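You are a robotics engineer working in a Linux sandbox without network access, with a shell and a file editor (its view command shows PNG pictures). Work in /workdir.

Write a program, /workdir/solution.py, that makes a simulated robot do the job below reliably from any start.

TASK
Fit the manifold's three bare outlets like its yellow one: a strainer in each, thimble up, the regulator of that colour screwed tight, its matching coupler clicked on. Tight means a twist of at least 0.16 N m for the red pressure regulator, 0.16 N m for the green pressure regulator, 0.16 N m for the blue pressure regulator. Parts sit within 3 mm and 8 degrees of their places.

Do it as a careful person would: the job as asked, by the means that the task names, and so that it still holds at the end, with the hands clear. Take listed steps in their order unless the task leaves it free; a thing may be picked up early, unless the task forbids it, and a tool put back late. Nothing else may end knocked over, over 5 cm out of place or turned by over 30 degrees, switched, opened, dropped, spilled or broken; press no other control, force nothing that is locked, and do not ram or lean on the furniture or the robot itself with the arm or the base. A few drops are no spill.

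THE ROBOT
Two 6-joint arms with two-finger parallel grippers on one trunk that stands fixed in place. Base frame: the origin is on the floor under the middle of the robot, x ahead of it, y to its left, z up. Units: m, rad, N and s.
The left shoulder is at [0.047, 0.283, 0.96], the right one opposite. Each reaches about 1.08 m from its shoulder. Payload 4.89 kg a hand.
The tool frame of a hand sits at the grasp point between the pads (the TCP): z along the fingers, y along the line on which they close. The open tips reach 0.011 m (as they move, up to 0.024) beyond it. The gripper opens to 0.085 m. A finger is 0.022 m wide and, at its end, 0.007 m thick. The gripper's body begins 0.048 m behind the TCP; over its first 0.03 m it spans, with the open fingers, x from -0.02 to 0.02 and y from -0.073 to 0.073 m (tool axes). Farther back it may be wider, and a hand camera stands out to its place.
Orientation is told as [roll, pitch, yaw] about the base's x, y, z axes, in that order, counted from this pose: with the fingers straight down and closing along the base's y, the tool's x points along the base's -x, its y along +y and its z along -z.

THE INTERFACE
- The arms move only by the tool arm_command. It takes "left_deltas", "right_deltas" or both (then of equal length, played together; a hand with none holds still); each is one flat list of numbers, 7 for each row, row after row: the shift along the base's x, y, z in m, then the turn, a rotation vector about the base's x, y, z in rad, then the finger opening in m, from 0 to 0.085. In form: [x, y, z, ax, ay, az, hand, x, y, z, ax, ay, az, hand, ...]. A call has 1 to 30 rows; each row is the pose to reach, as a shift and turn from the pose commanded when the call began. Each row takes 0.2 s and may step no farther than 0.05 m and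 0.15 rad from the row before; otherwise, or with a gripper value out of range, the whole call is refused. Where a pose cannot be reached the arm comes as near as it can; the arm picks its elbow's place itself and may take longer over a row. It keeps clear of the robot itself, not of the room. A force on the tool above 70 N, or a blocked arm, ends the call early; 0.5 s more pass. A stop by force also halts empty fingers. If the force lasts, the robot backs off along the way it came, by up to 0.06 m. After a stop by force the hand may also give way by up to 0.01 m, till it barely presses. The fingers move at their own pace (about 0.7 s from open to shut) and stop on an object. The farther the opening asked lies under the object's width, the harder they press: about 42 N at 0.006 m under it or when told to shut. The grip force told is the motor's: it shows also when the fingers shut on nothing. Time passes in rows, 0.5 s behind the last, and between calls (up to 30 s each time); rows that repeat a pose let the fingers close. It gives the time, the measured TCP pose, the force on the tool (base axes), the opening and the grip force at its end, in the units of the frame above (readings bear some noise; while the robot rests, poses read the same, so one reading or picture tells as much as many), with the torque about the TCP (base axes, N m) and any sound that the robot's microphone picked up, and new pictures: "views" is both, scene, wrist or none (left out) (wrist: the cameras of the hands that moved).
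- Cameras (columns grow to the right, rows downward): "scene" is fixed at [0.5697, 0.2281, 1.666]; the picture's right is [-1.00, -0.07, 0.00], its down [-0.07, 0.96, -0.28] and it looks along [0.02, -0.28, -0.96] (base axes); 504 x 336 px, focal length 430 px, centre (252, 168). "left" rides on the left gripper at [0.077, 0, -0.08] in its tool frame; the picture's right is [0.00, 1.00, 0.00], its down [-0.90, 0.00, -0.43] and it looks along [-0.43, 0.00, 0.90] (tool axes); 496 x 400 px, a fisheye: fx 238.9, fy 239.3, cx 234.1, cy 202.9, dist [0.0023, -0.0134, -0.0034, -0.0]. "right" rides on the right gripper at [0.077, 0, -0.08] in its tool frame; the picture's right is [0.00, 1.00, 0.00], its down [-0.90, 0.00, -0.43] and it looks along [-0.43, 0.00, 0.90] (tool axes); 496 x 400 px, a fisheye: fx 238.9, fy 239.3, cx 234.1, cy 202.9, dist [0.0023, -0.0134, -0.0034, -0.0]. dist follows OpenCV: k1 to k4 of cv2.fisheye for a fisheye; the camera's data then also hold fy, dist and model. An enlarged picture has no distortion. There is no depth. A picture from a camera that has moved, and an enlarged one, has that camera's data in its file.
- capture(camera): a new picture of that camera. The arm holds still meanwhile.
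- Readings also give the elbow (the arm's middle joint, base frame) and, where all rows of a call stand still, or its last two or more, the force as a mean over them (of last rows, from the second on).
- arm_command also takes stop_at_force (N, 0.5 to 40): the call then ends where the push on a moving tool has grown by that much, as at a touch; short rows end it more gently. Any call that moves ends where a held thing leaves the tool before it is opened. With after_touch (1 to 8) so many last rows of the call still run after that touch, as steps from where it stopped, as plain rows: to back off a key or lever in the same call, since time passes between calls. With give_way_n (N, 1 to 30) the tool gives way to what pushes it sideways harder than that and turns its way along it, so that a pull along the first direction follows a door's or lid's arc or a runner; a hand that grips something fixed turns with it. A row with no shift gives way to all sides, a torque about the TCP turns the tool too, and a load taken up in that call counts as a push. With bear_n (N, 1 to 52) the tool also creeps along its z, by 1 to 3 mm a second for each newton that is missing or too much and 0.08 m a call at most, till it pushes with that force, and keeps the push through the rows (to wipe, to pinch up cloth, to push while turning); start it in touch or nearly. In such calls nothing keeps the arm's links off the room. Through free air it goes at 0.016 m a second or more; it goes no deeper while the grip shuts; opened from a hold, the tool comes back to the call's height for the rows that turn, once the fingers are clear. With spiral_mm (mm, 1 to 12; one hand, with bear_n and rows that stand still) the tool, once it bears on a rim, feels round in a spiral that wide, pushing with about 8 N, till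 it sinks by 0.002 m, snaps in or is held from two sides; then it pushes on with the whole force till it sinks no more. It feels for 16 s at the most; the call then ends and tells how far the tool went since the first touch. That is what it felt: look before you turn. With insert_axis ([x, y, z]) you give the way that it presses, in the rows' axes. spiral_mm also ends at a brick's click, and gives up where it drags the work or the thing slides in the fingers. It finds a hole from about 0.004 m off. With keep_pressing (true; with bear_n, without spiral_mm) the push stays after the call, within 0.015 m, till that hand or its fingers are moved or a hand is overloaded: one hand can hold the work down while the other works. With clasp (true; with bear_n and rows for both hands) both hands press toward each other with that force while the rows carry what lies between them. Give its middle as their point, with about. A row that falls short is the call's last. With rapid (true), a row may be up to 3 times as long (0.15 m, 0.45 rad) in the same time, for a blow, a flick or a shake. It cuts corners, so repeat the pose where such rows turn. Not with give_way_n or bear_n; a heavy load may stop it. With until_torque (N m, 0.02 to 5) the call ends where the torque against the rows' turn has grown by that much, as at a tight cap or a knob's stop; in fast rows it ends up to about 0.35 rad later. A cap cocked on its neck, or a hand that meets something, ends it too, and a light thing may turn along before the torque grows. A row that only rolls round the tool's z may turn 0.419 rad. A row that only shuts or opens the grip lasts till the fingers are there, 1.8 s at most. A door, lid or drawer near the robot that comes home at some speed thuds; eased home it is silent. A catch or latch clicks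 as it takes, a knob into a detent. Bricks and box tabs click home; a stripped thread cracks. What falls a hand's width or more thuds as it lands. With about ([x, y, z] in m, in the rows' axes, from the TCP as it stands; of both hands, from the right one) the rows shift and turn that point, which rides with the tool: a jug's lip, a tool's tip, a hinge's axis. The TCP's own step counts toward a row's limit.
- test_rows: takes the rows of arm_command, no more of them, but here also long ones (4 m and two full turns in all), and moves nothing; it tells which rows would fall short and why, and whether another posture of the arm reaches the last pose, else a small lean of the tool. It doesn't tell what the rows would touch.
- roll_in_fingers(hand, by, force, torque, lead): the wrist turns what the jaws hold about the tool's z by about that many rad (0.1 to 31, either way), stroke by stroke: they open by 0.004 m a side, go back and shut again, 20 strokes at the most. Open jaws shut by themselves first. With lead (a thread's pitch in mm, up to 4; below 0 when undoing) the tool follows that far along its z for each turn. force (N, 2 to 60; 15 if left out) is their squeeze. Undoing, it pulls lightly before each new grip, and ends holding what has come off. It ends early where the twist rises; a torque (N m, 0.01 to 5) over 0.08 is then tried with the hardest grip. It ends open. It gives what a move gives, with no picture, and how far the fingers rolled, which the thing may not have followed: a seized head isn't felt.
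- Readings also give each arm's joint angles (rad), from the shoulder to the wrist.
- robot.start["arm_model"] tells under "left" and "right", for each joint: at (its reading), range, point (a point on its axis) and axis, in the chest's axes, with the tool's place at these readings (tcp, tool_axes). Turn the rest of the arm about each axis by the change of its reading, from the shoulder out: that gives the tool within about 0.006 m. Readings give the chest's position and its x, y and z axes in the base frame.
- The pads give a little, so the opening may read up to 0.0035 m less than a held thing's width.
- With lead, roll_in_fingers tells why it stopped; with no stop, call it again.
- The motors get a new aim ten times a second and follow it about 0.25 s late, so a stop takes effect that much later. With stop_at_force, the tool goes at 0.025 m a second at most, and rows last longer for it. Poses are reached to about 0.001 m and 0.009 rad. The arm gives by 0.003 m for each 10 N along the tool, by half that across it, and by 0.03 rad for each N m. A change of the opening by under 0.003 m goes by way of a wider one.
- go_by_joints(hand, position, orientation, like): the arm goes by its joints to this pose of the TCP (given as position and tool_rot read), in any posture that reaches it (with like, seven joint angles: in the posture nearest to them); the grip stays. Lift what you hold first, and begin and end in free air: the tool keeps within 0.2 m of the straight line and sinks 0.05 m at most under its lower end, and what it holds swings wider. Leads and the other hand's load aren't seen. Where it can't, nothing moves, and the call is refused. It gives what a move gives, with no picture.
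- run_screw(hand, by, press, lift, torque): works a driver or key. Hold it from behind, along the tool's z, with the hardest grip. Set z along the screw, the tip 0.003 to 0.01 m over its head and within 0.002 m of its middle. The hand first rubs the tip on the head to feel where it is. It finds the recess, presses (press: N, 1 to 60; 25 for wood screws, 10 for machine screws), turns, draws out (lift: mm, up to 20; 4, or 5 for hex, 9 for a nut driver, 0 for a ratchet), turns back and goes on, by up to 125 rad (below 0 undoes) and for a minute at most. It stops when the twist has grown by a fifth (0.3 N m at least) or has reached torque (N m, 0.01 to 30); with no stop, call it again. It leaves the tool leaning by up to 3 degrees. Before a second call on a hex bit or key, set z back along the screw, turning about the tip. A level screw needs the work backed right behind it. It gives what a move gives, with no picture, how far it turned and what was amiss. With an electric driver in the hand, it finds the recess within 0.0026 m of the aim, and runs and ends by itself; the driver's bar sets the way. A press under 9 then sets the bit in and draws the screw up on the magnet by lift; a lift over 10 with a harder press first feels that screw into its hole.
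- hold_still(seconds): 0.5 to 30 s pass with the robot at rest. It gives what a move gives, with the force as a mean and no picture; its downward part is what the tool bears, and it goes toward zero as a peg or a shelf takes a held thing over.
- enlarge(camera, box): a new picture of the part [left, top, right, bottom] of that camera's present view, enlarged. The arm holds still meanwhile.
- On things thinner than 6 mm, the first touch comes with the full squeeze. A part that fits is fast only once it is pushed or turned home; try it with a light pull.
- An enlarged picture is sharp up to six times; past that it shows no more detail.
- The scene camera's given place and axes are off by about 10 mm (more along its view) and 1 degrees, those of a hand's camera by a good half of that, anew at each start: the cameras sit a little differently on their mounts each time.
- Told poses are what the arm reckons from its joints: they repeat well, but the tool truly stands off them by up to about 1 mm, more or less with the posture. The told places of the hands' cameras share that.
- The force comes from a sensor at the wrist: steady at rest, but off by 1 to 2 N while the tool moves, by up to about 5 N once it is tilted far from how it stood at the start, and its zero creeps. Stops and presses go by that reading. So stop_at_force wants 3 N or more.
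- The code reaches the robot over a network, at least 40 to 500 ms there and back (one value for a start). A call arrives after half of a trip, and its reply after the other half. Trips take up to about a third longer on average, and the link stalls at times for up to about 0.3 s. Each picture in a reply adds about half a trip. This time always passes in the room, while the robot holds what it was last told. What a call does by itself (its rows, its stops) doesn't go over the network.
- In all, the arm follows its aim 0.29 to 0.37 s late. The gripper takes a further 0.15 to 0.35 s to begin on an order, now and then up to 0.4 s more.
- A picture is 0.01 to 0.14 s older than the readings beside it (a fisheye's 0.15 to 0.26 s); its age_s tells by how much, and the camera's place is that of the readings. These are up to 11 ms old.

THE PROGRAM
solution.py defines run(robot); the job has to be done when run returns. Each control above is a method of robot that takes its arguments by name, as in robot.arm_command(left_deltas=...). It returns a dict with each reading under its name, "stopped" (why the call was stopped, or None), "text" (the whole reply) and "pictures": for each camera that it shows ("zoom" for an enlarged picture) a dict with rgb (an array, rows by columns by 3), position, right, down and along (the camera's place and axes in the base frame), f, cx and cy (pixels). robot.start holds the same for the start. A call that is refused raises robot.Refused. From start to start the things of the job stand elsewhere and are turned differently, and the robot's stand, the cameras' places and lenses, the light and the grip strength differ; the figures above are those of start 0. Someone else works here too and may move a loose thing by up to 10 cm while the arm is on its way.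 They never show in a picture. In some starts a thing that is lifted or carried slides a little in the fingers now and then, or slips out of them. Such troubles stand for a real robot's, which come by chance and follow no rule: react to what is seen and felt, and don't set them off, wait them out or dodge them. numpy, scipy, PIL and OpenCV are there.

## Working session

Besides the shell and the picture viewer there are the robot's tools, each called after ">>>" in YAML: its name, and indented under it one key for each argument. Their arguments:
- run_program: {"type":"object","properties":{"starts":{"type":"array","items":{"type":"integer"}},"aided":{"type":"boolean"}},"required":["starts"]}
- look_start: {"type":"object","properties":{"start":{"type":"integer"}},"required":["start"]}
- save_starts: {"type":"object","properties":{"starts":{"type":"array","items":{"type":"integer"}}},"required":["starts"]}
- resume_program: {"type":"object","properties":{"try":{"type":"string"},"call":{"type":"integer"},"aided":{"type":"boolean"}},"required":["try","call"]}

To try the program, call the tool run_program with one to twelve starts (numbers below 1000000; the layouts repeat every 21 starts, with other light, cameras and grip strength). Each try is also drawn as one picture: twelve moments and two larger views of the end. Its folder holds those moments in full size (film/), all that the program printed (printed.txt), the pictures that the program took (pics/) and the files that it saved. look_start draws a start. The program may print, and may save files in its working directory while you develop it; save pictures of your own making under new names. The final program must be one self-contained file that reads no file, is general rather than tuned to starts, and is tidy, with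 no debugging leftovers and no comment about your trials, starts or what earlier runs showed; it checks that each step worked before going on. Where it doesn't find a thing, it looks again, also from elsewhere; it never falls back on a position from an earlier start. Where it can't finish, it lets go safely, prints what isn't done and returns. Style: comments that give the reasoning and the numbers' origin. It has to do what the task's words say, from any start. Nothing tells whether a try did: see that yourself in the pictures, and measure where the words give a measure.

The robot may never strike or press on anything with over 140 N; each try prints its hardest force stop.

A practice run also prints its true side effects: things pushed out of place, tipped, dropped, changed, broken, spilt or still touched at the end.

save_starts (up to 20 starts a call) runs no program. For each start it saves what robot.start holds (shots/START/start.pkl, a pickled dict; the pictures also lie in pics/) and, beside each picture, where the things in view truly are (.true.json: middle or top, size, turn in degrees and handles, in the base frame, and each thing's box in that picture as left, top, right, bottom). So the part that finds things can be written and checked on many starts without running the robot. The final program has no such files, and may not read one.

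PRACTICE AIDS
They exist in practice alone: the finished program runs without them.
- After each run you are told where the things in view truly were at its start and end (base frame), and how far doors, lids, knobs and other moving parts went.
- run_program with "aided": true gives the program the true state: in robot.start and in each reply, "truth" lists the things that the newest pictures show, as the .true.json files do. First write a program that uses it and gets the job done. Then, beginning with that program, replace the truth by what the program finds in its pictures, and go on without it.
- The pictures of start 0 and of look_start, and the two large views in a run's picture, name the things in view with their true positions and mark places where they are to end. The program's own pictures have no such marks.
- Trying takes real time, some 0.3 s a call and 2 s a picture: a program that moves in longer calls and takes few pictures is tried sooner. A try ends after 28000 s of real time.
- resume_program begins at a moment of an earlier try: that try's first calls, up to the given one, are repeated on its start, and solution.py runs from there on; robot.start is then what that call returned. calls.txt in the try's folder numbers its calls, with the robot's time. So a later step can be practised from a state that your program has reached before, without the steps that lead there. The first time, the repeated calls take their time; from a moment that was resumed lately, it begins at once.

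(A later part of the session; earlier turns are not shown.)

```bash
cd /workdir; cat dev/p2_hand.py dev/p3_bench.py
```

```text
# -------------------------------------------------------------------- hands

DOWN = np.diag([-1.0, 1.0, -1.0])       # the tool's axes with the fingers straight down
TIPS = 24 * MM                          # how far the tips lie beyond the TCP, up to 40 mm open
HALF_PAD = 11 * MM
ROW_SHIFT, ROW_TURN = 0.04, 0.135       # a little under what a row may step
STIFFNESS = 1.8 / MM                    # N/m that a command past a hard contact presses with

# The arm's sizes, as robot.start["arm_model"] gives them.
PAN_AXIS = np.array([0.06, 0.42, 0.96])
WRIST_ASIDE, WRIST_LINK, TOOL_LENGTH, JOINT_RADIUS = 0.134, 0.100, 0.242, 0.06
WORK_STRETCH, FULL_STRETCH = 0.80, 0.812    # of 0.817: the elbow stays bent by 0.4 or 0.2 rad
MOST_ROLL = 2.65                        # the last joint ends at 3.05 rad


class Trouble(Exception):
    """A step went wrong; whoever catches this looks again and tries anew."""


@dataclass(eq=False)
class Pose:
    """A pose of the TCP with the closing line level; tilt leans the wrist to the camera's side."""
    position: np.ndarray
    yaw: float
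    tilt: float = 0.0

    def axes(self):
        ahead, cos, sin = level(self.yaw), np.cos(self.tilt), np.sin(self.tilt)
        return np.array([-cos * ahead - sin * UP, [-ahead[1], ahead[0], 0.0], sin * ahead - cos * UP]).T

    def place(self, points):
        """Points of the tool frame, in the base frame."""
        return self.position + points @ self.axes().T

    def shifted(self, shift):
        return replace(self, position=self.position + shift)

    def at_height(self, height):
        return self.shifted((height - self.position[2]) * UP)

    def path_to(self, goal, stride=ROW_SHIFT):
        shift, spin, lean = goal.position - self.position, goal.yaw - self.yaw, goal.tilt - self.tilt
        count = int(max(np.linalg.norm(shift) / stride, np.hypot(spin, lean) / ROW_TURN)) + 1
        return [Pose(self.position + share * shift, self.yaw + share * spin, self.tilt + share * lean)
                for share in np.arange(1, count + 1) / count]


@dataclass(frozen=True)
class Grip:
    """How the pads hold an upright part."""
    width: float        # of the wall between them
    height: float       # of their lowest corner over the part's foot
    cost: float = 0.0   # how much less it is liked than the plain grip
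    tilt: float = 0.0
    aside: float = 0.0  # from the part's axis, to the camera's side

    def opening(self):
        return self.width + 10 * MM

    def yaws(self, part, facing):
        # Beside the pipe there may be room only for a hand that is square to it.
        return facing + np.arange(-32, 33) * np.pi / 24

    def tips(self, part):
        # A tilt dips one corner of the pads, so they stay higher.
        return part.at(self.height + HALF_PAD * abs(np.sin(self.tilt)))

    def pose(self, part, yaw):
        pose = Pose(self.tips(part) - self.aside * level(yaw), yaw, self.tilt)
        return pose.shifted(-TIPS * pose.axes()[:, 2])


@dataclass(frozen=True)
class LyingGrip(Grip):
    """How the pads hold a lying part; height tells where along it their middle is."""
    turned: float = 0.0     # from the yaw that has the camera on the side of the part's top

    def yaws(self, part, facing):
        return np.arctan2(-part.axis[1], -part.axis[0]) + self.turned + 2 * np.pi * np.arange(-1, 2)

    def tips(self, part):
        # The tips go 4 mm past the axis, as far as that leaves 1 mm to the bench.
        lowest = part.rings()[..., 2].min() + MM + HALF_PAD * abs(np.sin(self.tilt))
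        return np.maximum(part.at(self.height) - 4 * MM * UP, [-np.inf, -np.inf, lowest])


# A part is held by its body or, where that is hemmed in, 30 mm higher by its neck.
UPRIGHT_GRIPS = {STRAINER: [Grip(13.6 * MM, 9 * MM)],
                 REGULATOR: [Grip(32 * MM, 18 * MM), Grip(15.9 * MM, 48 * MM, cost=2.0)],
                 COUPLER: [Grip(28 * MM, 5 * MM), Grip(11.4 * MM, 35 * MM, cost=2.0)]}
# Taken at these slants, a lying part is near enough upright when the wrist leans over the other way.
LYING_GRIPS = {STRAINER: LyingGrip(13.6 * MM, 20.5 * MM, tilt=0.1),
               REGULATOR: LyingGrip(32 * MM, 26 * MM, tilt=0.35),
               COUPLER: LyingGrip(28 * MM, 14 * MM, tilt=0.45)}
REACHING_TILTS = (0.0, 0.1, 0.2, 0.3, 0.4)      # each step adds 20 mm to the arm's reach
TILT_RANGE = (-1.1, 0.6)    # beyond these the gripper's plug or the camera would touch the bench


def grips_for(part):
    """All grips for a part, the best first; each keeps 4 mm or more of its wall between the pads."""
    stances = [(tilt, 0.0) for tilt in (*REACHING_TILTS, -0.1, -0.2, -0.3)]
    stances += itertools.product((0.0, 0.1, 0.2, -0.1, -0.2), (6 * MM, -6 * MM))
    if part.upright():
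        plain, grips = UPRIGHT_GRIPS[part.shape], []
    else:
        # Where there is no room for the slant, the part is first moved as it lies, if need be by its ends.
        slanted, length = LYING_GRIPS[part.shape], part.shape.height
        plain = [replace(slanted, cost=4.0, turned=turned) for turned in (0.0, np.pi)]
        plain += [LyingGrip(length, length / 2, cost=6.0, turned=turned) for turned in (np.pi / 2, -np.pi / 2)]
        grips = [slanted]
    grips += [replace(grip, tilt=tilt, aside=aside, cost=grip.cost + 5 * abs(tilt) + 1.5 * (aside != 0))
              for grip in plain for tilt, aside in stances]
    return sorted(grips, key=lambda grip: grip.cost)


def hand_blocks(opening):
    """The hand as blocks (x, y, z from and to) in the tool frame, measured in pictures of it."""
    y = opening / 2 / MM
    finger = [(-11, 11, y, y + 7, -14, 24),         # pad
              (-7, 7, y + 7, y + 13, -23, 18),      # its backing
              (-14, 14, y, y + 31, -40, -17),       # knuckle
              (-14, 14, 0, y + 38, -56, -40),       # links
              (-14, 14, 0, 69, -95, -56)]
    other = [(x0, x1, -y1, -y0, z0, z1) for x0, x1, y0, y1, z0, z1 in finger]
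    body = [(-20, 20, -42, 42, -105, -49),          # palm
            (-38, 38, -38, 38, -170, -105),         # motor
            (-55, -30, -16, 16, -125, -85),         # plug
            (30, 65, -15, 15, -125, -95),           # the camera's bracket
            (65, 100, -15, 15, -115, -80),          # camera
            (-60, 60, -60, 60, -300, -170)]         # wrist
    return np.reshape(finger + other, (-1, 3, 2)) * MM, np.reshape(body, (-1, 3, 2)) * MM


@lru_cache
def hand_points(opening):
    """Points all over the hand, closer together than the thinnest obstacle is wide."""
    points = []
    for block in np.vstack(hand_blocks(opening)):
        lines = [np.linspace(low, high, 2 + int((high - low) / (8 * MM))) for low, high in block]
        grid = np.array(list(itertools.product(*lines)))
        points.append(grid[np.isclose(grid[:, :, None], block).any(axis=(1, 2))])
    return np.vstack(points)


class Hand:
    """One arm with its gripper and camera."""

    def __init__(self, robot, side):
        self.robot, self.side, self.reply = robot, side, robot.start
        self.sign = 1 if side == "left" else -1
        self.base = PAN_AXIS * [1, self.sign, 1]
        self.opening = min(self.read("width"), 0.085)
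        self.mount, self.gains = np.zeros(6), None
        self.bias = np.zeros(3)     # what this arm reads beyond the arm that was calibrated first
        self.held = None            # the part in the fingers, in the tool frame
        self.grip = None
        self.snapped = False        # whether a snap was heard since the part was gripped
        self.lens = robot.start["pictures"][side]
        self.lens_at = self.position(), self.axes()

    def read(self, name):
        return np.array(self.reply[f"{self.side}_{name}"])

    def position(self):
        return self.read("position") - self.bias

    def axes(self):
        return Rotation.from_euler("xyz", self.read("tool_rot")).as_matrix() @ DOWN

    def force(self):
        return self.read("mean force" if f"{self.side}_mean force" in self.reply else "force")

    def pose(self):
        position, axes = self.position(), self.axes()
        # The yaw counts on from the arm's own heading, as the last joint does.
        heading = self.heading(position)
        yaw = heading + wrapped(np.arctan2(-axes[0, 1], axes[1, 1]) - heading)
        return Pose(position, yaw, np.arctan2(level(yaw) @ axes[:, 2], -axes[2, 2]))

    def heading(self, wrist):
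        """The way that the arm points when its wrist is over a place."""
        x, y, _ = wrist - self.base
        return np.arctan2(y, x) + self.sign * np.arcsin(min(WRIST_ASIDE / np.hypot(x, y), 1))

    def wrist_joints(self, pose):
        """Where the wrist's three joints are in a pose, from the hand to the forearm."""
        along = pose.axes()[:, 2]
        last = pose.position - TOOL_LENGTH * along
        aside = level(self.heading(last) + np.pi / 2)
        middle = last - WRIST_LINK * unit(np.cross(along, aside))
        return np.array([last, middle, middle + self.sign * WRIST_ASIDE * aside])

    def reaches(self, pose, stretch=WORK_STRETCH):
        last, _, first = self.wrist_joints(pose)
        heading = self.heading(last)
        # Leaning far along the arm would fold the wrist against the forearm or down to the bench.
        return (np.linalg.norm(first - self.base) < stretch and abs(pose.yaw - heading) < MOST_ROLL
                and abs(pose.axes()[:, 2] @ level(heading)) < 0.6)

    def outline(self, pose, opening):
        """Points all over the hand in a pose, on what it holds, and under the wrist's joints."""
        load = [] if self.held is None else self.held.rings()
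        undersides = self.wrist_joints(pose)[:, None] + JOINT_RADIUS * (CIRCLE - UP)
        return np.vstack([pose.place(np.vstack([hand_points(opening), *load])), *undersides])

    def vantage(self, point, height, yaw, tilt=0.0):
        """A pose at a height that points the fingers at a point, or the nearest one in reach."""
        pose = Pose(point - (height - point[2]) * np.tan(tilt) * level(yaw), yaw, tilt).at_height(height)
        for _ in range(100):
            if self.reaches(pose):
                return pose
            pose = pose.shifted(0.01 * unit((self.base - pose.position) * [1, 1, 0]))
        raise Trouble("no pose in reach to look from")

    # Motion

    def send(self, rows, **options):
        """One call with rows of shift and turn; tells why it ended early, if it did."""
        deltas = [float(value) for row in rows for value in (*row, self.opening)]
        try:
            self.reply = self.robot.arm_command(**{f"{self.side}_deltas": deltas}, **options)
        except self.robot.Refused as refusal:
            raise Trouble(f"a move was refused: {refusal}") from refusal
        self.snapped |= "heard: snap" in self.reply["text"]
        if self.held is not None and self.read("width") < self.grip.width / 2:
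            self.held = None
            raise Trouble("the part slipped out of the fingers")
        return self.reply["stopped"]

    def row_to(self, pose, origin=None):
        """The shift and turn to a pose, from another one or else from where the hand is."""
        position, axes = (origin.position, origin.axes()) if origin else (self.position(), self.axes())
        return np.r_[pose.position - position, Rotation.from_matrix(pose.axes() @ axes.T).as_rotvec()]

    def follow(self, path, origin=None, **options):
        """Plays a path; counted from a given origin, its rows leave a push that is on as it is."""
        # Still rows at the end let the lagging arm come to rest before it is read or looks.
        path, stopped = path + path[-1:] * 2, None
        while path and not stopped:
            # A call turns by less than half a turn, so that its rotation vectors are unambiguous.
            poses = list(itertools.takewhile(lambda pose: abs(pose.yaw - path[0].yaw) < 2.55, path[:30]))
            stopped = self.send([self.row_to(pose, origin) for pose in poses], **options)
            path, origin = path[len(poses):], poses[-1]
        return stopped

    def go(self, *goals):
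        """Moves through free air, stopping at each goal so as not to cut its corner."""
        for targets in (goals, goals[-1:]):
            path = [self.pose()]
            for goal in targets:
                path += path[-1:] + path[-1].path_to(goal)
            stopped = self.follow(path[2:])
            miss = np.linalg.norm(self.position() - goals[-1].position)
            if miss < 3 * MM and not stopped:
                return
            if stopped or miss > 20 * MM:
                break
        raise Trouble(f"the {self.side} hand did not get there ({stopped or 'out of reach'})")

    def feel(self, goal, force):
        """Moves slowly and ends at a touch, whose push the robot then takes away; tells if there was one."""
        return bool(self.follow(self.pose().path_to(goal, 5 * MM), stop_at_force=force))

    def reach_down(self, goal):
        """Lowers the open fingers round a part."""
        if self.feel(goal, 6) and self.position()[2] > goal.position[2] + 2 * MM:
            raise Trouble("the fingers met something on the way down")

    def nudge(self, shift):
        """Shifts the commanded pose; in contact that changes the push instead of the place."""
        self.send([[*shift, 0, 0, 0]] * 3)

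    def settle(self, goal):
        """Reaches a pose to 0.4 mm: the joints stick, so each try takes a run-up."""
        run_up = np.array([3 * MM, 3 * MM, 4 * MM, 0.015, 0.015, 0.015])
        for _ in range(4):
            row = self.row_to(goal)
            if np.hypot(*row[:2]) < 0.4 * MM and np.linalg.norm(row[3:]) < 0.01:
                break
            self.send([row + run_up] * 2 + [row] * 3)

    def set_fingers(self, opening):
        self.opening = opening
        self.nudge(np.zeros(3))

    # The part in the fingers

    def hold(self, part):
        """Notes how a part sits in the tool; the flat pads centre it and square it up."""
        axes, half = self.axes(), part.shape.height / 2
        axis = part.axis @ axes
        axis = unit(axis * ([1, 0, 1] if abs(axis[1]) < 0.7 else [0, 1, 0]))
        middle = (part.at(half) - self.position()) @ axes * [1, 0, 1]
        self.held = replace(part, foot=middle - half * axis, axis=axis)

    def load(self):
        """The held part, in the base frame."""
        axes = self.axes()
        return replace(self.held, foot=self.position() + axes @ self.held.foot, axis=axes @ self.held.axis)

    def upright_tilt(self):
        """The tilt that brings the held part as near upright as it can get."""
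        return np.clip(np.arctan2(-self.held.axis[0], -self.held.axis[2]), *TILT_RANGE)

    def pose_for(self, point, yaw, tilt):
        """The pose that sets the held part down with its foot over a point."""
        pose = Pose(point, yaw, tilt)
        lowest = pose.place(self.held.rings())[..., 2].min()
        return pose.shifted(point - [*pose.place(self.held.foot)[:2], lowest])

    def let_go(self):
        self.held = None
        self.set_fingers(self.grip.opening())

    # Pictures

    def view(self, picture):
        view = View(dict(picture, position=picture["position"] - self.bias), self.mount, self.gains)
        pose, (fingers, _) = self.pose(), hand_blocks(self.read("width"))
        view.cover(pose.place(np.array(list(itertools.product(*block)))) for block in fingers)
        return view

    def picture(self):
        return self.view(self.robot.capture(camera=self.side)["pictures"][self.side])

    def zoom(self, point, radius):
        """An enlarged picture of what lies within a radius of a point."""
        position, axes = self.lens_at
        carry = self.axes() @ axes.T
        lens = {key: carry @ self.lens[key] for key in ("right", "down", "along")}
        lens["position"] = self.position() + carry @ (self.lens["position"] - position)
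        camera = Camera({**self.lens, **lens}, self.mount)
        pixel, half = camera.project(point), radius * camera.scale(point)
        box = np.clip([pixel - half, pixel + half], 0, camera.size)
        if (box[1] - box[0]).min() < half / 2:
            raise Trouble("the place to look at is out of view")
        reply = self.robot.enlarge(camera=self.side, box=box.ravel().tolist())
        return self.view(reply["pictures"]["zoom"])


# ---------------------------------------------------------------- the bench

STACK_HEIGHT = 0.150        # of a finished outlet over the bench; nothing near it is taller
BOX_HEIGHT = 0.11           # of the batteries with their terminals


class Bench:
    """What is known to stand on the bench: the manifold, the parts and the dark boxes behind."""

    def __init__(self, outlets):
        self.outlets = {outlet.colour: outlet for outlet in outlets}
        self.middle = np.mean([outlet.foot for outlet in outlets], axis=0)
        self.height = self.middle[2] - RIM_OVER_BENCH
        self.along = unit(outlets[-1].foot - outlets[0].foot)
        side = np.cross(UP, self.along)
        self.behind = side * np.sign(side @ self.middle)
        self.facing = np.arctan2(self.behind[1], self.behind[0])
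        self.fitted = {colour: [] for colour in COLOURS}
        self.fitted["yellow"] = [self.seat(shape, "yellow") for shape in (REGULATOR, COUPLER)]
        self.loose = []
        self.cells = self.spot(*np.mgrid[-0.45:0.45:0.006, 0.04:0.22:0.006])
        self.seen_dark, self.seen_through = np.zeros((2, *self.cells.shape[:2]), bool)

    def spot(self, along, behind):
        """Points of the bench top, counted from the manifold's middle."""
        return (self.middle - RIM_OVER_BENCH * UP + np.multiply.outer(along, self.along)
                + np.multiply.outer(behind, self.behind))

    def seat(self, shape, colour):
        """A part as it will sit on an outlet."""
        foot = self.outlets[colour].foot + WAYS[shape].home * UP
        return Body(shape, "red" if shape is STRAINER else colour, foot, UP)

    def stack(self, colour):
        return [self.outlets[colour], *self.fitted[colour]]

    def posts(self, along, behind, radius, top):
        spots = self.spot(*np.broadcast_arrays(along, behind)).reshape(-1, 3)
        return np.column_stack(np.broadcast_arrays(*spots[:, :2].T, radius, self.height + top))

    def note_boxes(self, view):
        """Carves the boxes out of a picture: where light wood shows through, nothing stands."""
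        red, green, blue = cv2.split(view.rgb + 6)
        dark = (green < 0.55 * np.percentile(green, 70)) & (red < 1.2 * blue)
        # Closing the mask by 5 pixels fills the white lettering.
        dark = 1 - widen(1 - widen(dark, 5), 5).astype(np.float32)
        for height in (0.0, 0.04, 0.08):
            pixels = view.project(self.cells + height * UP)
            self.seen_dark |= sample(dark * view.clear, pixels) > 0.5
            self.seen_through |= sample((1 - dark) * view.clear, pixels) > 0.5

    def columns(self, without=()):
        """Everything on the bench as upright columns (x, y, radius, top)."""
        pipe = self.posts(np.arange(-0.140, 0.137, 0.006), 0.0, 18.5 * MM, 42 * MM)
        bolts = self.posts([[-0.072], [0.072]], [-0.027, 0.027], 7 * MM, 9 * MM)
        # A box is at least five cells wide; plank gaps and black nuts are not.
        dark = (self.seen_dark & ~self.seen_through).astype(np.uint8)
        cells = self.cells[cv2.morphologyEx(dark, cv2.MORPH_OPEN, np.ones((5, 5))) > 0]
        boxes = np.column_stack([cells[:, :2], np.tile([5 * MM, self.height + BOX_HEIGHT], (len(cells), 1))])
        bodies = sum((self.stack(colour) for colour in self.outlets), self.loose)
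        return np.vstack([pipe, bolts, boxes, *(body.columns() for body in bodies if body not in without)])

    def mask(self, view, without=(), above=0.0):
        """Covers in a view what is known to be there, except for what lies under a height."""
        columns = self.columns(without)
        view.cover(np.vstack([[x, y, z] + radius * CIRCLE[::2] for z in (self.height, top)])
                   for x, y, radius, top in columns[columns[:, 3] > above])


# A pose costs more with each of these margins that the hand does not keep.
MARGINS = np.array([1.5, 3, 5, 8, 12, 20]) * MM
CROWDING_COSTS = (0.0, 0.1, 0.5, 1.2, 3.0, 7.0, np.inf)


class Room:
    """Maps of how high things stand on the bench, grown by each of the margins."""
    CELL, CELLS = 1.5 * MM, 1000

    def __init__(self, bench, without=()):
        self.corner = bench.middle[:2] - self.CELL * self.CELLS / 2
        self.maps = np.full((len(MARGINS), self.CELLS, self.CELLS), bench.height, np.float32)
        # A clear jug does not show, so the far side of the bench counts as built up.
        far_side = bench.posts(np.arange(-0.6, 0.6, 0.03), 0.245, 0.1, STACK_HEIGHT)
        columns = np.vstack([bench.columns(without), far_side])
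        for x, y, radius, top in columns[np.argsort(columns[:, 3])]:
            centre = np.round(([x, y] - self.corner) / self.CELL * 16).astype(int)
            for margin, heights in zip(MARGINS, self.maps):
                cv2.circle(heights, centre, int((radius + margin) / self.CELL * 16), top + margin, -1, shift=4)

    def overlaps(self, points):
        """For each margin, how far the points would have to rise to keep it."""
        x, y = np.clip((points[:, :2] - self.corner) / self.CELL + 0.5, 0, self.CELLS - 1).astype(int).T
        return (self.maps[:, y, x] - points[:, 2]).max(axis=1)

    def cost(self, points):
        """How tight a place is for points; things stand on the bench, so the way down to it is no tighter."""
        return CROWDING_COSTS[np.count_nonzero(self.overlaps(points) > 0)]
```

```bash
cd /workdir; sed -n 1,340p dev/p4_job.py
```

```text
# ------------------------------------------------------------------ the job

CLEAR_HEIGHT = 0.215        # of the TCP over the bench: a held regulator clears the stacks by 20 mm
HOVER = 0.10                # the same for the tips to clear any loose part by 12 mm
TIGHT = 0.16                # N m, as the task asks
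GOOD_MATCH, SURE_MATCH = 0.42, 0.55     # a part's own shape mostly scores over 0.55, anything else under 0.35
STEPS = ("strainer", "regulator", "tightening", "coupler", "clicking")
TRIES = 10


@dataclass
class Plan:
    cost: float
    hand: Hand = None
    grip: Grip = None
    pick_yaw: float = 0.0
    place_yaw: float = 0.0


class Job:
    """The steps of the job, with what they have found out so far."""

    def __init__(self, robot):
        self.robot = robot
        self.hands = [Hand(robot, side) for side in ("left", "right")]
        self.calibrated, self.working, self.bench = [], None, None
        self.steps_done = dict.fromkeys(COLOURS, 0)
        self.last_seen = {}

    # Getting about

    def park(self, hand):
        self.travel(hand, Pose(np.array([0.45, hand.sign * 0.45, 1.1]), 0.0))

    def use(self, hand):
        """Makes way for a hand."""
        if hand is not self.working:
            self.park(*(other for other in self.hands if other is not hand))
            self.working = hand

    def travel(self, hand, goal):
        """Goes up, across and down, no higher than it takes to clear everything by the widest margin."""
        start = hand.pose()
        if self.bench is None:
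            hand.go(goal)
            return
        room, floor = Room(self.bench), self.bench.height
        height = floor + HOVER
        for pose in start.at_height(floor).path_to(goal.at_height(floor), 0.01):
            placed = hand.outline(pose, hand.opening if hand.held is None else hand.grip.width)
            # A loose part may have been moved into the way unseen.
            over_parts = floor + REGULATOR.height + 10 * MM - placed[:, 2].min()
            height = max(height, floor + max(room.overlaps(placed)[-1], over_parts))
        corners = [pose.at_height(height) for pose in (start, goal) if pose.position[2] < height - MM]
        hand.go(*corners, goal)

    def nearest_hand(self, point, hands):
        return min(hands, key=lambda hand: apart(hand.base, point))

    # Finding the manifold

    def first_views(self):
        """Pictures that may show the manifold: those at hand, then more and more from elsewhere."""
        for picture in self.robot.start["pictures"].values():
            yield View(picture)
        between = np.mean([hand.position() for hand in self.hands], axis=0)
        for ahead, aside in ((0.2, 0.0), (0.2, 0.25), (0.2, -0.25), (0.0, 0.5), (0.0, -0.5)):
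            point = between + [ahead, aside, 0.0]
            hand = self.nearest_hand(point, self.hands)
            self.use(hand)
            hand.go(hand.vantage(point, between[2], 0.0))
            yield hand.picture()

    def locate(self):
        """Finds the manifold and makes sure of it from above; chance rows of colour score under 0.1."""
        for view in self.first_views():
            score, outlets = find_manifold(view, USUAL_BENCH)
            if score > 0.1:
                rough = Bench(outlets)
                hand = self.nearest_hand(rough.middle, self.hands)
                self.use(hand)
                hand.go(hand.vantage(rough.middle, USUAL_BENCH + 0.28, rough.facing))
                score, outlets = find_manifold(hand.picture(), USUAL_BENCH)
                if score > 0.2:
                    self.bench = Bench(outlets)
                    return
        raise Trouble("the manifold is nowhere to be seen")

    def calibrate(self, hand):
        """Finds how a hand's camera sits, and where the manifold is, from six views of the outlets.

        Turning about the vertical tells where the tool's axis lies in the picture,
        the outlets' spacing tells their distance, and tilting tells their height.
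        """
        bench, views, sightings = self.bench, [], {}
        colours = list(bench.outlets)
        heading = np.arctan2(bench.along[1], bench.along[0])
        # The mount's offset and turn, the manifold's middle and heading, and how sure each is.
        guess = np.r_[np.zeros(6), bench.middle, heading]
        doubts = np.r_[[6 * MM] * 3, [0.01] * 3, [30 * MM] * 3, 0.1]

        def outlet(x, n):
            return Body(OUTLET, colours[n], x[6:9] + (n - 1.5) * OUTLET_SPACING * level(x[9]), UP)

        def sight(view, x, span):
            view.place(x[:6])
            for n in (1, 2, 3):
                seen = match(view, outlet(x, n), span, rise=5 * MM)
                if seen.score > GOOD_MATCH:
                    sightings[view, n] = view.project(seen.foot), view.scale(seen.foot)

        def misses(x):
            for view in views:
                view.place(x[:6])
            return np.ravel([(view.project(outlet(x, n).foot) - pixel) / scale / MM
                             for (view, n), (pixel, scale) in sightings.items()])

        def solve(x):
            # The arm's own errors leave misses of about 0.4 mm.
            return least_squares(lambda x: np.r_[misses(x), 0.4 * (x - guess) / doubts], x,
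                                 loss="soft_l1", f_scale=0.5, x_scale=doubts).x

        self.use(hand)
        hand.opening, x, target = 0.085, guess, outlet(guess, 2).foot
        for yaw, tilt in ((0, 0), (1.3, 0), (1.3, 0.5), (0, 0.6), (-1.3, 0.5), (-1.3, 0)):
            self.travel(hand, hand.vantage(target, bench.height + CLEAR_HEIGHT, bench.facing + yaw, tilt))
            if not views:
                view = hand.picture()
                wood = view.project(bench.spot(*np.mgrid[-0.15:0.15:0.005, -0.14:-0.03:0.005]))
                hand.gains = gains_for(sample(view.picture["rgb"], wood), WOOD)
            views.append(hand.zoom(target, 0.11))
            sight(views[-1], x, 22 * MM)
            x = solve(x)
        sightings.clear()
        for view in views:
            sight(view, x, 4 * MM)
        x = solve(x)
        if len(sightings) < 9 or np.median(np.abs(misses(x))) > 0.8:
            raise Trouble(f"the {hand.side} camera could not be calibrated")
        hand.mount = x[:6]
        if self.calibrated:
            hand.bias = x[6:9] - bench.middle
        else:
            self.bench = Bench([outlet(x, n) for n in range(4)])
        self.calibrated.append(hand)

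    # Finding the parts

    def close_look(self, hand, body, span, without=(), **doubts):
        """Matches a body, whose place is known to within `span`, in an enlarged picture."""
        shape = body.shape
        heights = shape.section[:, 1]
        view = hand.zoom(body.at((heights.min() + heights.max()) / 2), shape.radius + np.ptp(heights) / 3 + span)
        self.bench.mask(view, [body, *without], above=body.at(heights.min())[2])
        if hand.held is not None:
            view.cover(hand.load().slices(), margin=3)
        return match(view, body, span, **doubts)

    def examine(self, hand, wide, colour, point):
        """The part, if any, that makes a patch of colour; one that was dropped may lie pointing anywhere."""
        shapes = (REGULATOR, COUPLER, STRAINER) if colour == "red" else (REGULATOR, COUPLER)
        standing = [resting(shape, colour, self.bench.height, point) for shape in shapes]
        lying = [resting(shape, colour, self.bench.height, point, heading, slope) for shape in shapes
                 for slope in LYING_SLOPES[shape] for heading in np.arange(24) * np.pi / 12]
        view = None
        for guesses, lean in ((standing, 1e-4), (lying, 0.1)):
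            guesses = sorted((match_colour(wide, guess, 20 * MM) for guess in guesses), key=lambda guess: -guess.score)
            if guesses[0].score > 0.45:
                if view is None:
                    view = hand.zoom(point + 0.01 * UP, 0.055)
                    self.bench.mask(view)
                best = max((match(view, guess, 6 * MM, lean=lean) for guess in guesses[:16]), key=lambda part: part.score)
                if best.score > GOOD_MATCH:
                    return best
        return None

    def look(self, hand, centre, radius):
        """Brings the list of loose parts up to date round a point of the bench."""
        bench, view = self.bench, hand.zoom(centre, radius)
        clear = view.clear.copy()

        def steep(point):
            return point is not None and apart(point, view.eye) < 1.4 * (view.eye[2] - point[2])

        for part in [part for part in bench.loose if steep(part.foot)]:
            bench.mask(view, [part])
            if view.share_seen(part) > 0.9 and match_colour(view, part, 4 * MM).score < 0.4:
                bench.loose.remove(part)
            view.clear = clear.copy()

        bench.mask(view)
        patches = []
        for colour in COLOURS:
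            paint = view.paint[colour] * view.clear
            count, labels, _, centres = cv2.connectedComponentsWithStats(widen(paint > 0.3, 3))
            for n in range(1, count):
                point = view.point_at(centres[n] + 0.5, bench.height + 12 * MM)
                if steep(point):
                    area = paint[labels == n].sum() / (view.scale(point) * MM) ** 2
                    patches.append((area, colour, point, labels == n))
        # Large patches go first: a regulator's red ring is then not taken for a strainer.
        for area, colour, point, patch in sorted(patches, key=lambda patch: -patch[0]):
            if 20 < area < 3000 and view.clear[patch].mean() > 0.3:
                part = self.examine(hand, view, colour, point)
                if part is not None:
                    # There is one of each kind but for the strainers, and no two stand in one place.
                    bench.loose = [other for other in bench.loose if apart(other.foot, part.foot) > 15 * MM
                                   and (other.kind() != part.kind() or part.shape is STRAINER)] + [part]
                    view.cover(part.slices(), margin=2)

    def look_over(self, point, hands, turned=0.0):
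        """Looks down on a point and on both sides of it; the plain picture is too coarse for a strainer."""
        bench, hand = self.bench, self.nearest_hand(point, hands)
        self.use(hand)
        hand.opening = 0.085
        yaw = hand.heading(point) + turned if turned else bench.facing
        self.travel(hand, hand.vantage(point, bench.height + CLEAR_HEIGHT, yaw))
        bench.note_boxes(hand.picture())
        for behind in (-0.09, 0.05):
            self.look(hand, point + behind * bench.behind, 0.125)

    def survey(self):
        """Calibrates the hands that reach the manifold, and lets each look over its side of the bench."""
        middle = self.bench.middle
        hands = sorted(self.hands, key=lambda hand: apart(hand.base, middle))
        hands = hands[:1] + [hand for hand in hands[1:] if apart(hand.base, middle) < 1.05]
        places = [-0.27, -0.09, 0.09, 0.27]
        for hand in hands * 2:
            if hand not in self.calibrated:
                try:
                    self.calibrate(hand)
                except Trouble as trouble:
                    print(f"Calibrating: {trouble}.")
                    continue
                for along in list(places):
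                    if self.nearest_hand(self.bench.spot(along, -0.02), hands) is hand:
                        self.look_over(self.bench.spot(along, -0.02), hands)
                        places.remove(along)
        if not self.calibrated:
            raise Trouble("neither camera could be calibrated")
        for along in places:
            self.look_over(self.bench.spot(along, -0.02), self.calibrated)

    def search(self, kind):
        """Looks for a part that is not where it was seen: round that place, then everywhere."""
        bench, last_seen = self.bench, self.last_seen.get(kind)
        places = [] if last_seen is None else [(last_seen * [1, 1, 0] + bench.height * UP, 0.0)]
        # Turned far round, the camera stands over the far side and sees behind the manifold.
        for behind, turned in ((-0.02, 0.0), (0.02, 2.2), (-0.12, -1.2)):
            row = bench.spot(np.array([0.0, -0.18, 0.18, -0.36, 0.36]), behind)
            near = bench.middle if last_seen is None else last_seen
            places += [(point, turned) for point in sorted(row, key=lambda point: apart(point, near))]
        for point, turned in places:
            self.look_over(point, self.calibrated, turned)
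            if any(part.kind() == kind for part in bench.loose):
                return True
        return False

    # Planning

    def pose_cost(self, hand, room, pose, opening):
        """How tight a pose is; it is out of the question if the arm can't get there and up again."""
        if hand.reaches(pose) and hand.reaches(pose.at_height(self.bench.height + CLEAR_HEIGHT), FULL_STRETCH):
            return room.cost(hand.outline(pose, opening))
        return np.inf

    def yaw_costs(self, hand, room, part, grip):
        """The yaws at which a hand might hold a part, and what each costs."""
        yaws = grip.yaws(part, self.bench.facing)
        return yaws, np.array([self.pose_cost(hand, room, grip.pose(part, yaw), grip.opening()) for yaw in yaws])

    def best_yaw(self, hand, room, part, grip):
        yaws, costs = self.yaw_costs(hand, room, part, grip)
        # Other things equal, the camera stays on the robot's side, with the clearest view.
        costs += 0.4 * np.abs(yaws - self.bench.facing)
        return costs.min(), yaws[costs.argmin()]

    def plan(self, part, goal, under=(), grips=None):
        """The easiest way to take a part to a goal with one grip."""
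        here, there = Room(self.bench, [part]), Room(self.bench, [part, *under])
        best = Plan(np.inf)
        for grip, hand in itertools.product(grips or grips_for(part), self.calibrated):
            cost = grip.cost + 0.5 * (hand is not self.working)
            if cost < best.cost:
                pick, pick_yaw = self.best_yaw(hand, here, part, grip)
                if cost + pick < best.cost:
                    place, place_yaw = self.best_yaw(hand, there, goal, grip)
                    if cost + pick + place < best.cost:
                        best = Plan(cost + pick + place, hand, grip, pick_yaw, place_yaw)
        return best

    def free_spot(self, hand, tilt):
        """The best spot and yaw to set the held part down with a tilt, in front of the manifold; or None."""
        bench, room = self.bench, Room(self.bench)
        columns = bench.columns()

        def spot_cost(spot):
            # The next grip wants 70 mm of room, and may be the other hand's.
            gap = np.min(np.linalg.norm(columns[:, :2] - spot[:2], axis=1) - columns[:, 2])
            stretch = max(apart(other.base, spot) for other in self.calibrated)
            return 40 * max(0.07 - gap, 0) + 10 * max(stretch - 0.82, 0) + apart(spot, hand.position())

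        spots = bench.spot(*np.mgrid[-0.2:0.21:0.02, -0.15:-0.06:0.02]).reshape(-1, 3)
        least, best = np.inf, None
        for spot in sorted(spots, key=spot_cost):
            base = spot_cost(spot)
            for yaw in bench.facing + np.arange(-12, 13) * np.pi / 12:
                pose = hand.pose_for(spot + MM * UP, yaw, tilt)
                # A part that stays lying should point at the robot, for the slanted grip.
                cost = base + 0.2 * abs(yaw - bench.facing) + 2 * (1 + pose.axes() @ hand.held.axis @ bench.behind)
                if cost < least:
                    cost += self.pose_cost(hand, room, pose, hand.grip.opening())
                if cost < least:
                    least, best = cost, (spot, yaw)
        return best

    # Handling a part

    def pick(self, part, plan):
        bench, hand, grip = self.bench, plan.hand, plan.grip
        self.use(hand)
        hand.opening = grip.opening()
        self.travel(hand, grip.pose(part, plan.pick_yaw).at_height(part.foot[2] + HOVER))
        # Somebody may have moved the part or put another beside it, so the last look is from here.
        known = list(bench.loose)
        self.look(hand, part.foot, 0.085)
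        if part not in bench.loose:
            raise Trouble("the part is no longer where it was")
        seen = self.close_look(hand, part, 5 * MM)
        if seen.score > GOOD_MATCH:
            part.foot = seen.foot
        pose = grip.pose(part, plan.pick_yaw)
        if bench.loose != known and self.pose_cost(hand, Room(bench, [part]), pose, grip.opening()) > 1:
            raise Trouble("something new stands by the part")
        hand.go(pose.at_height(part.rings()[..., 2].max() + TIPS + 10 * MM))
        bench.loose.remove(part)
        hand.reach_down(pose)
        hand.set_fingers(0.0)
```

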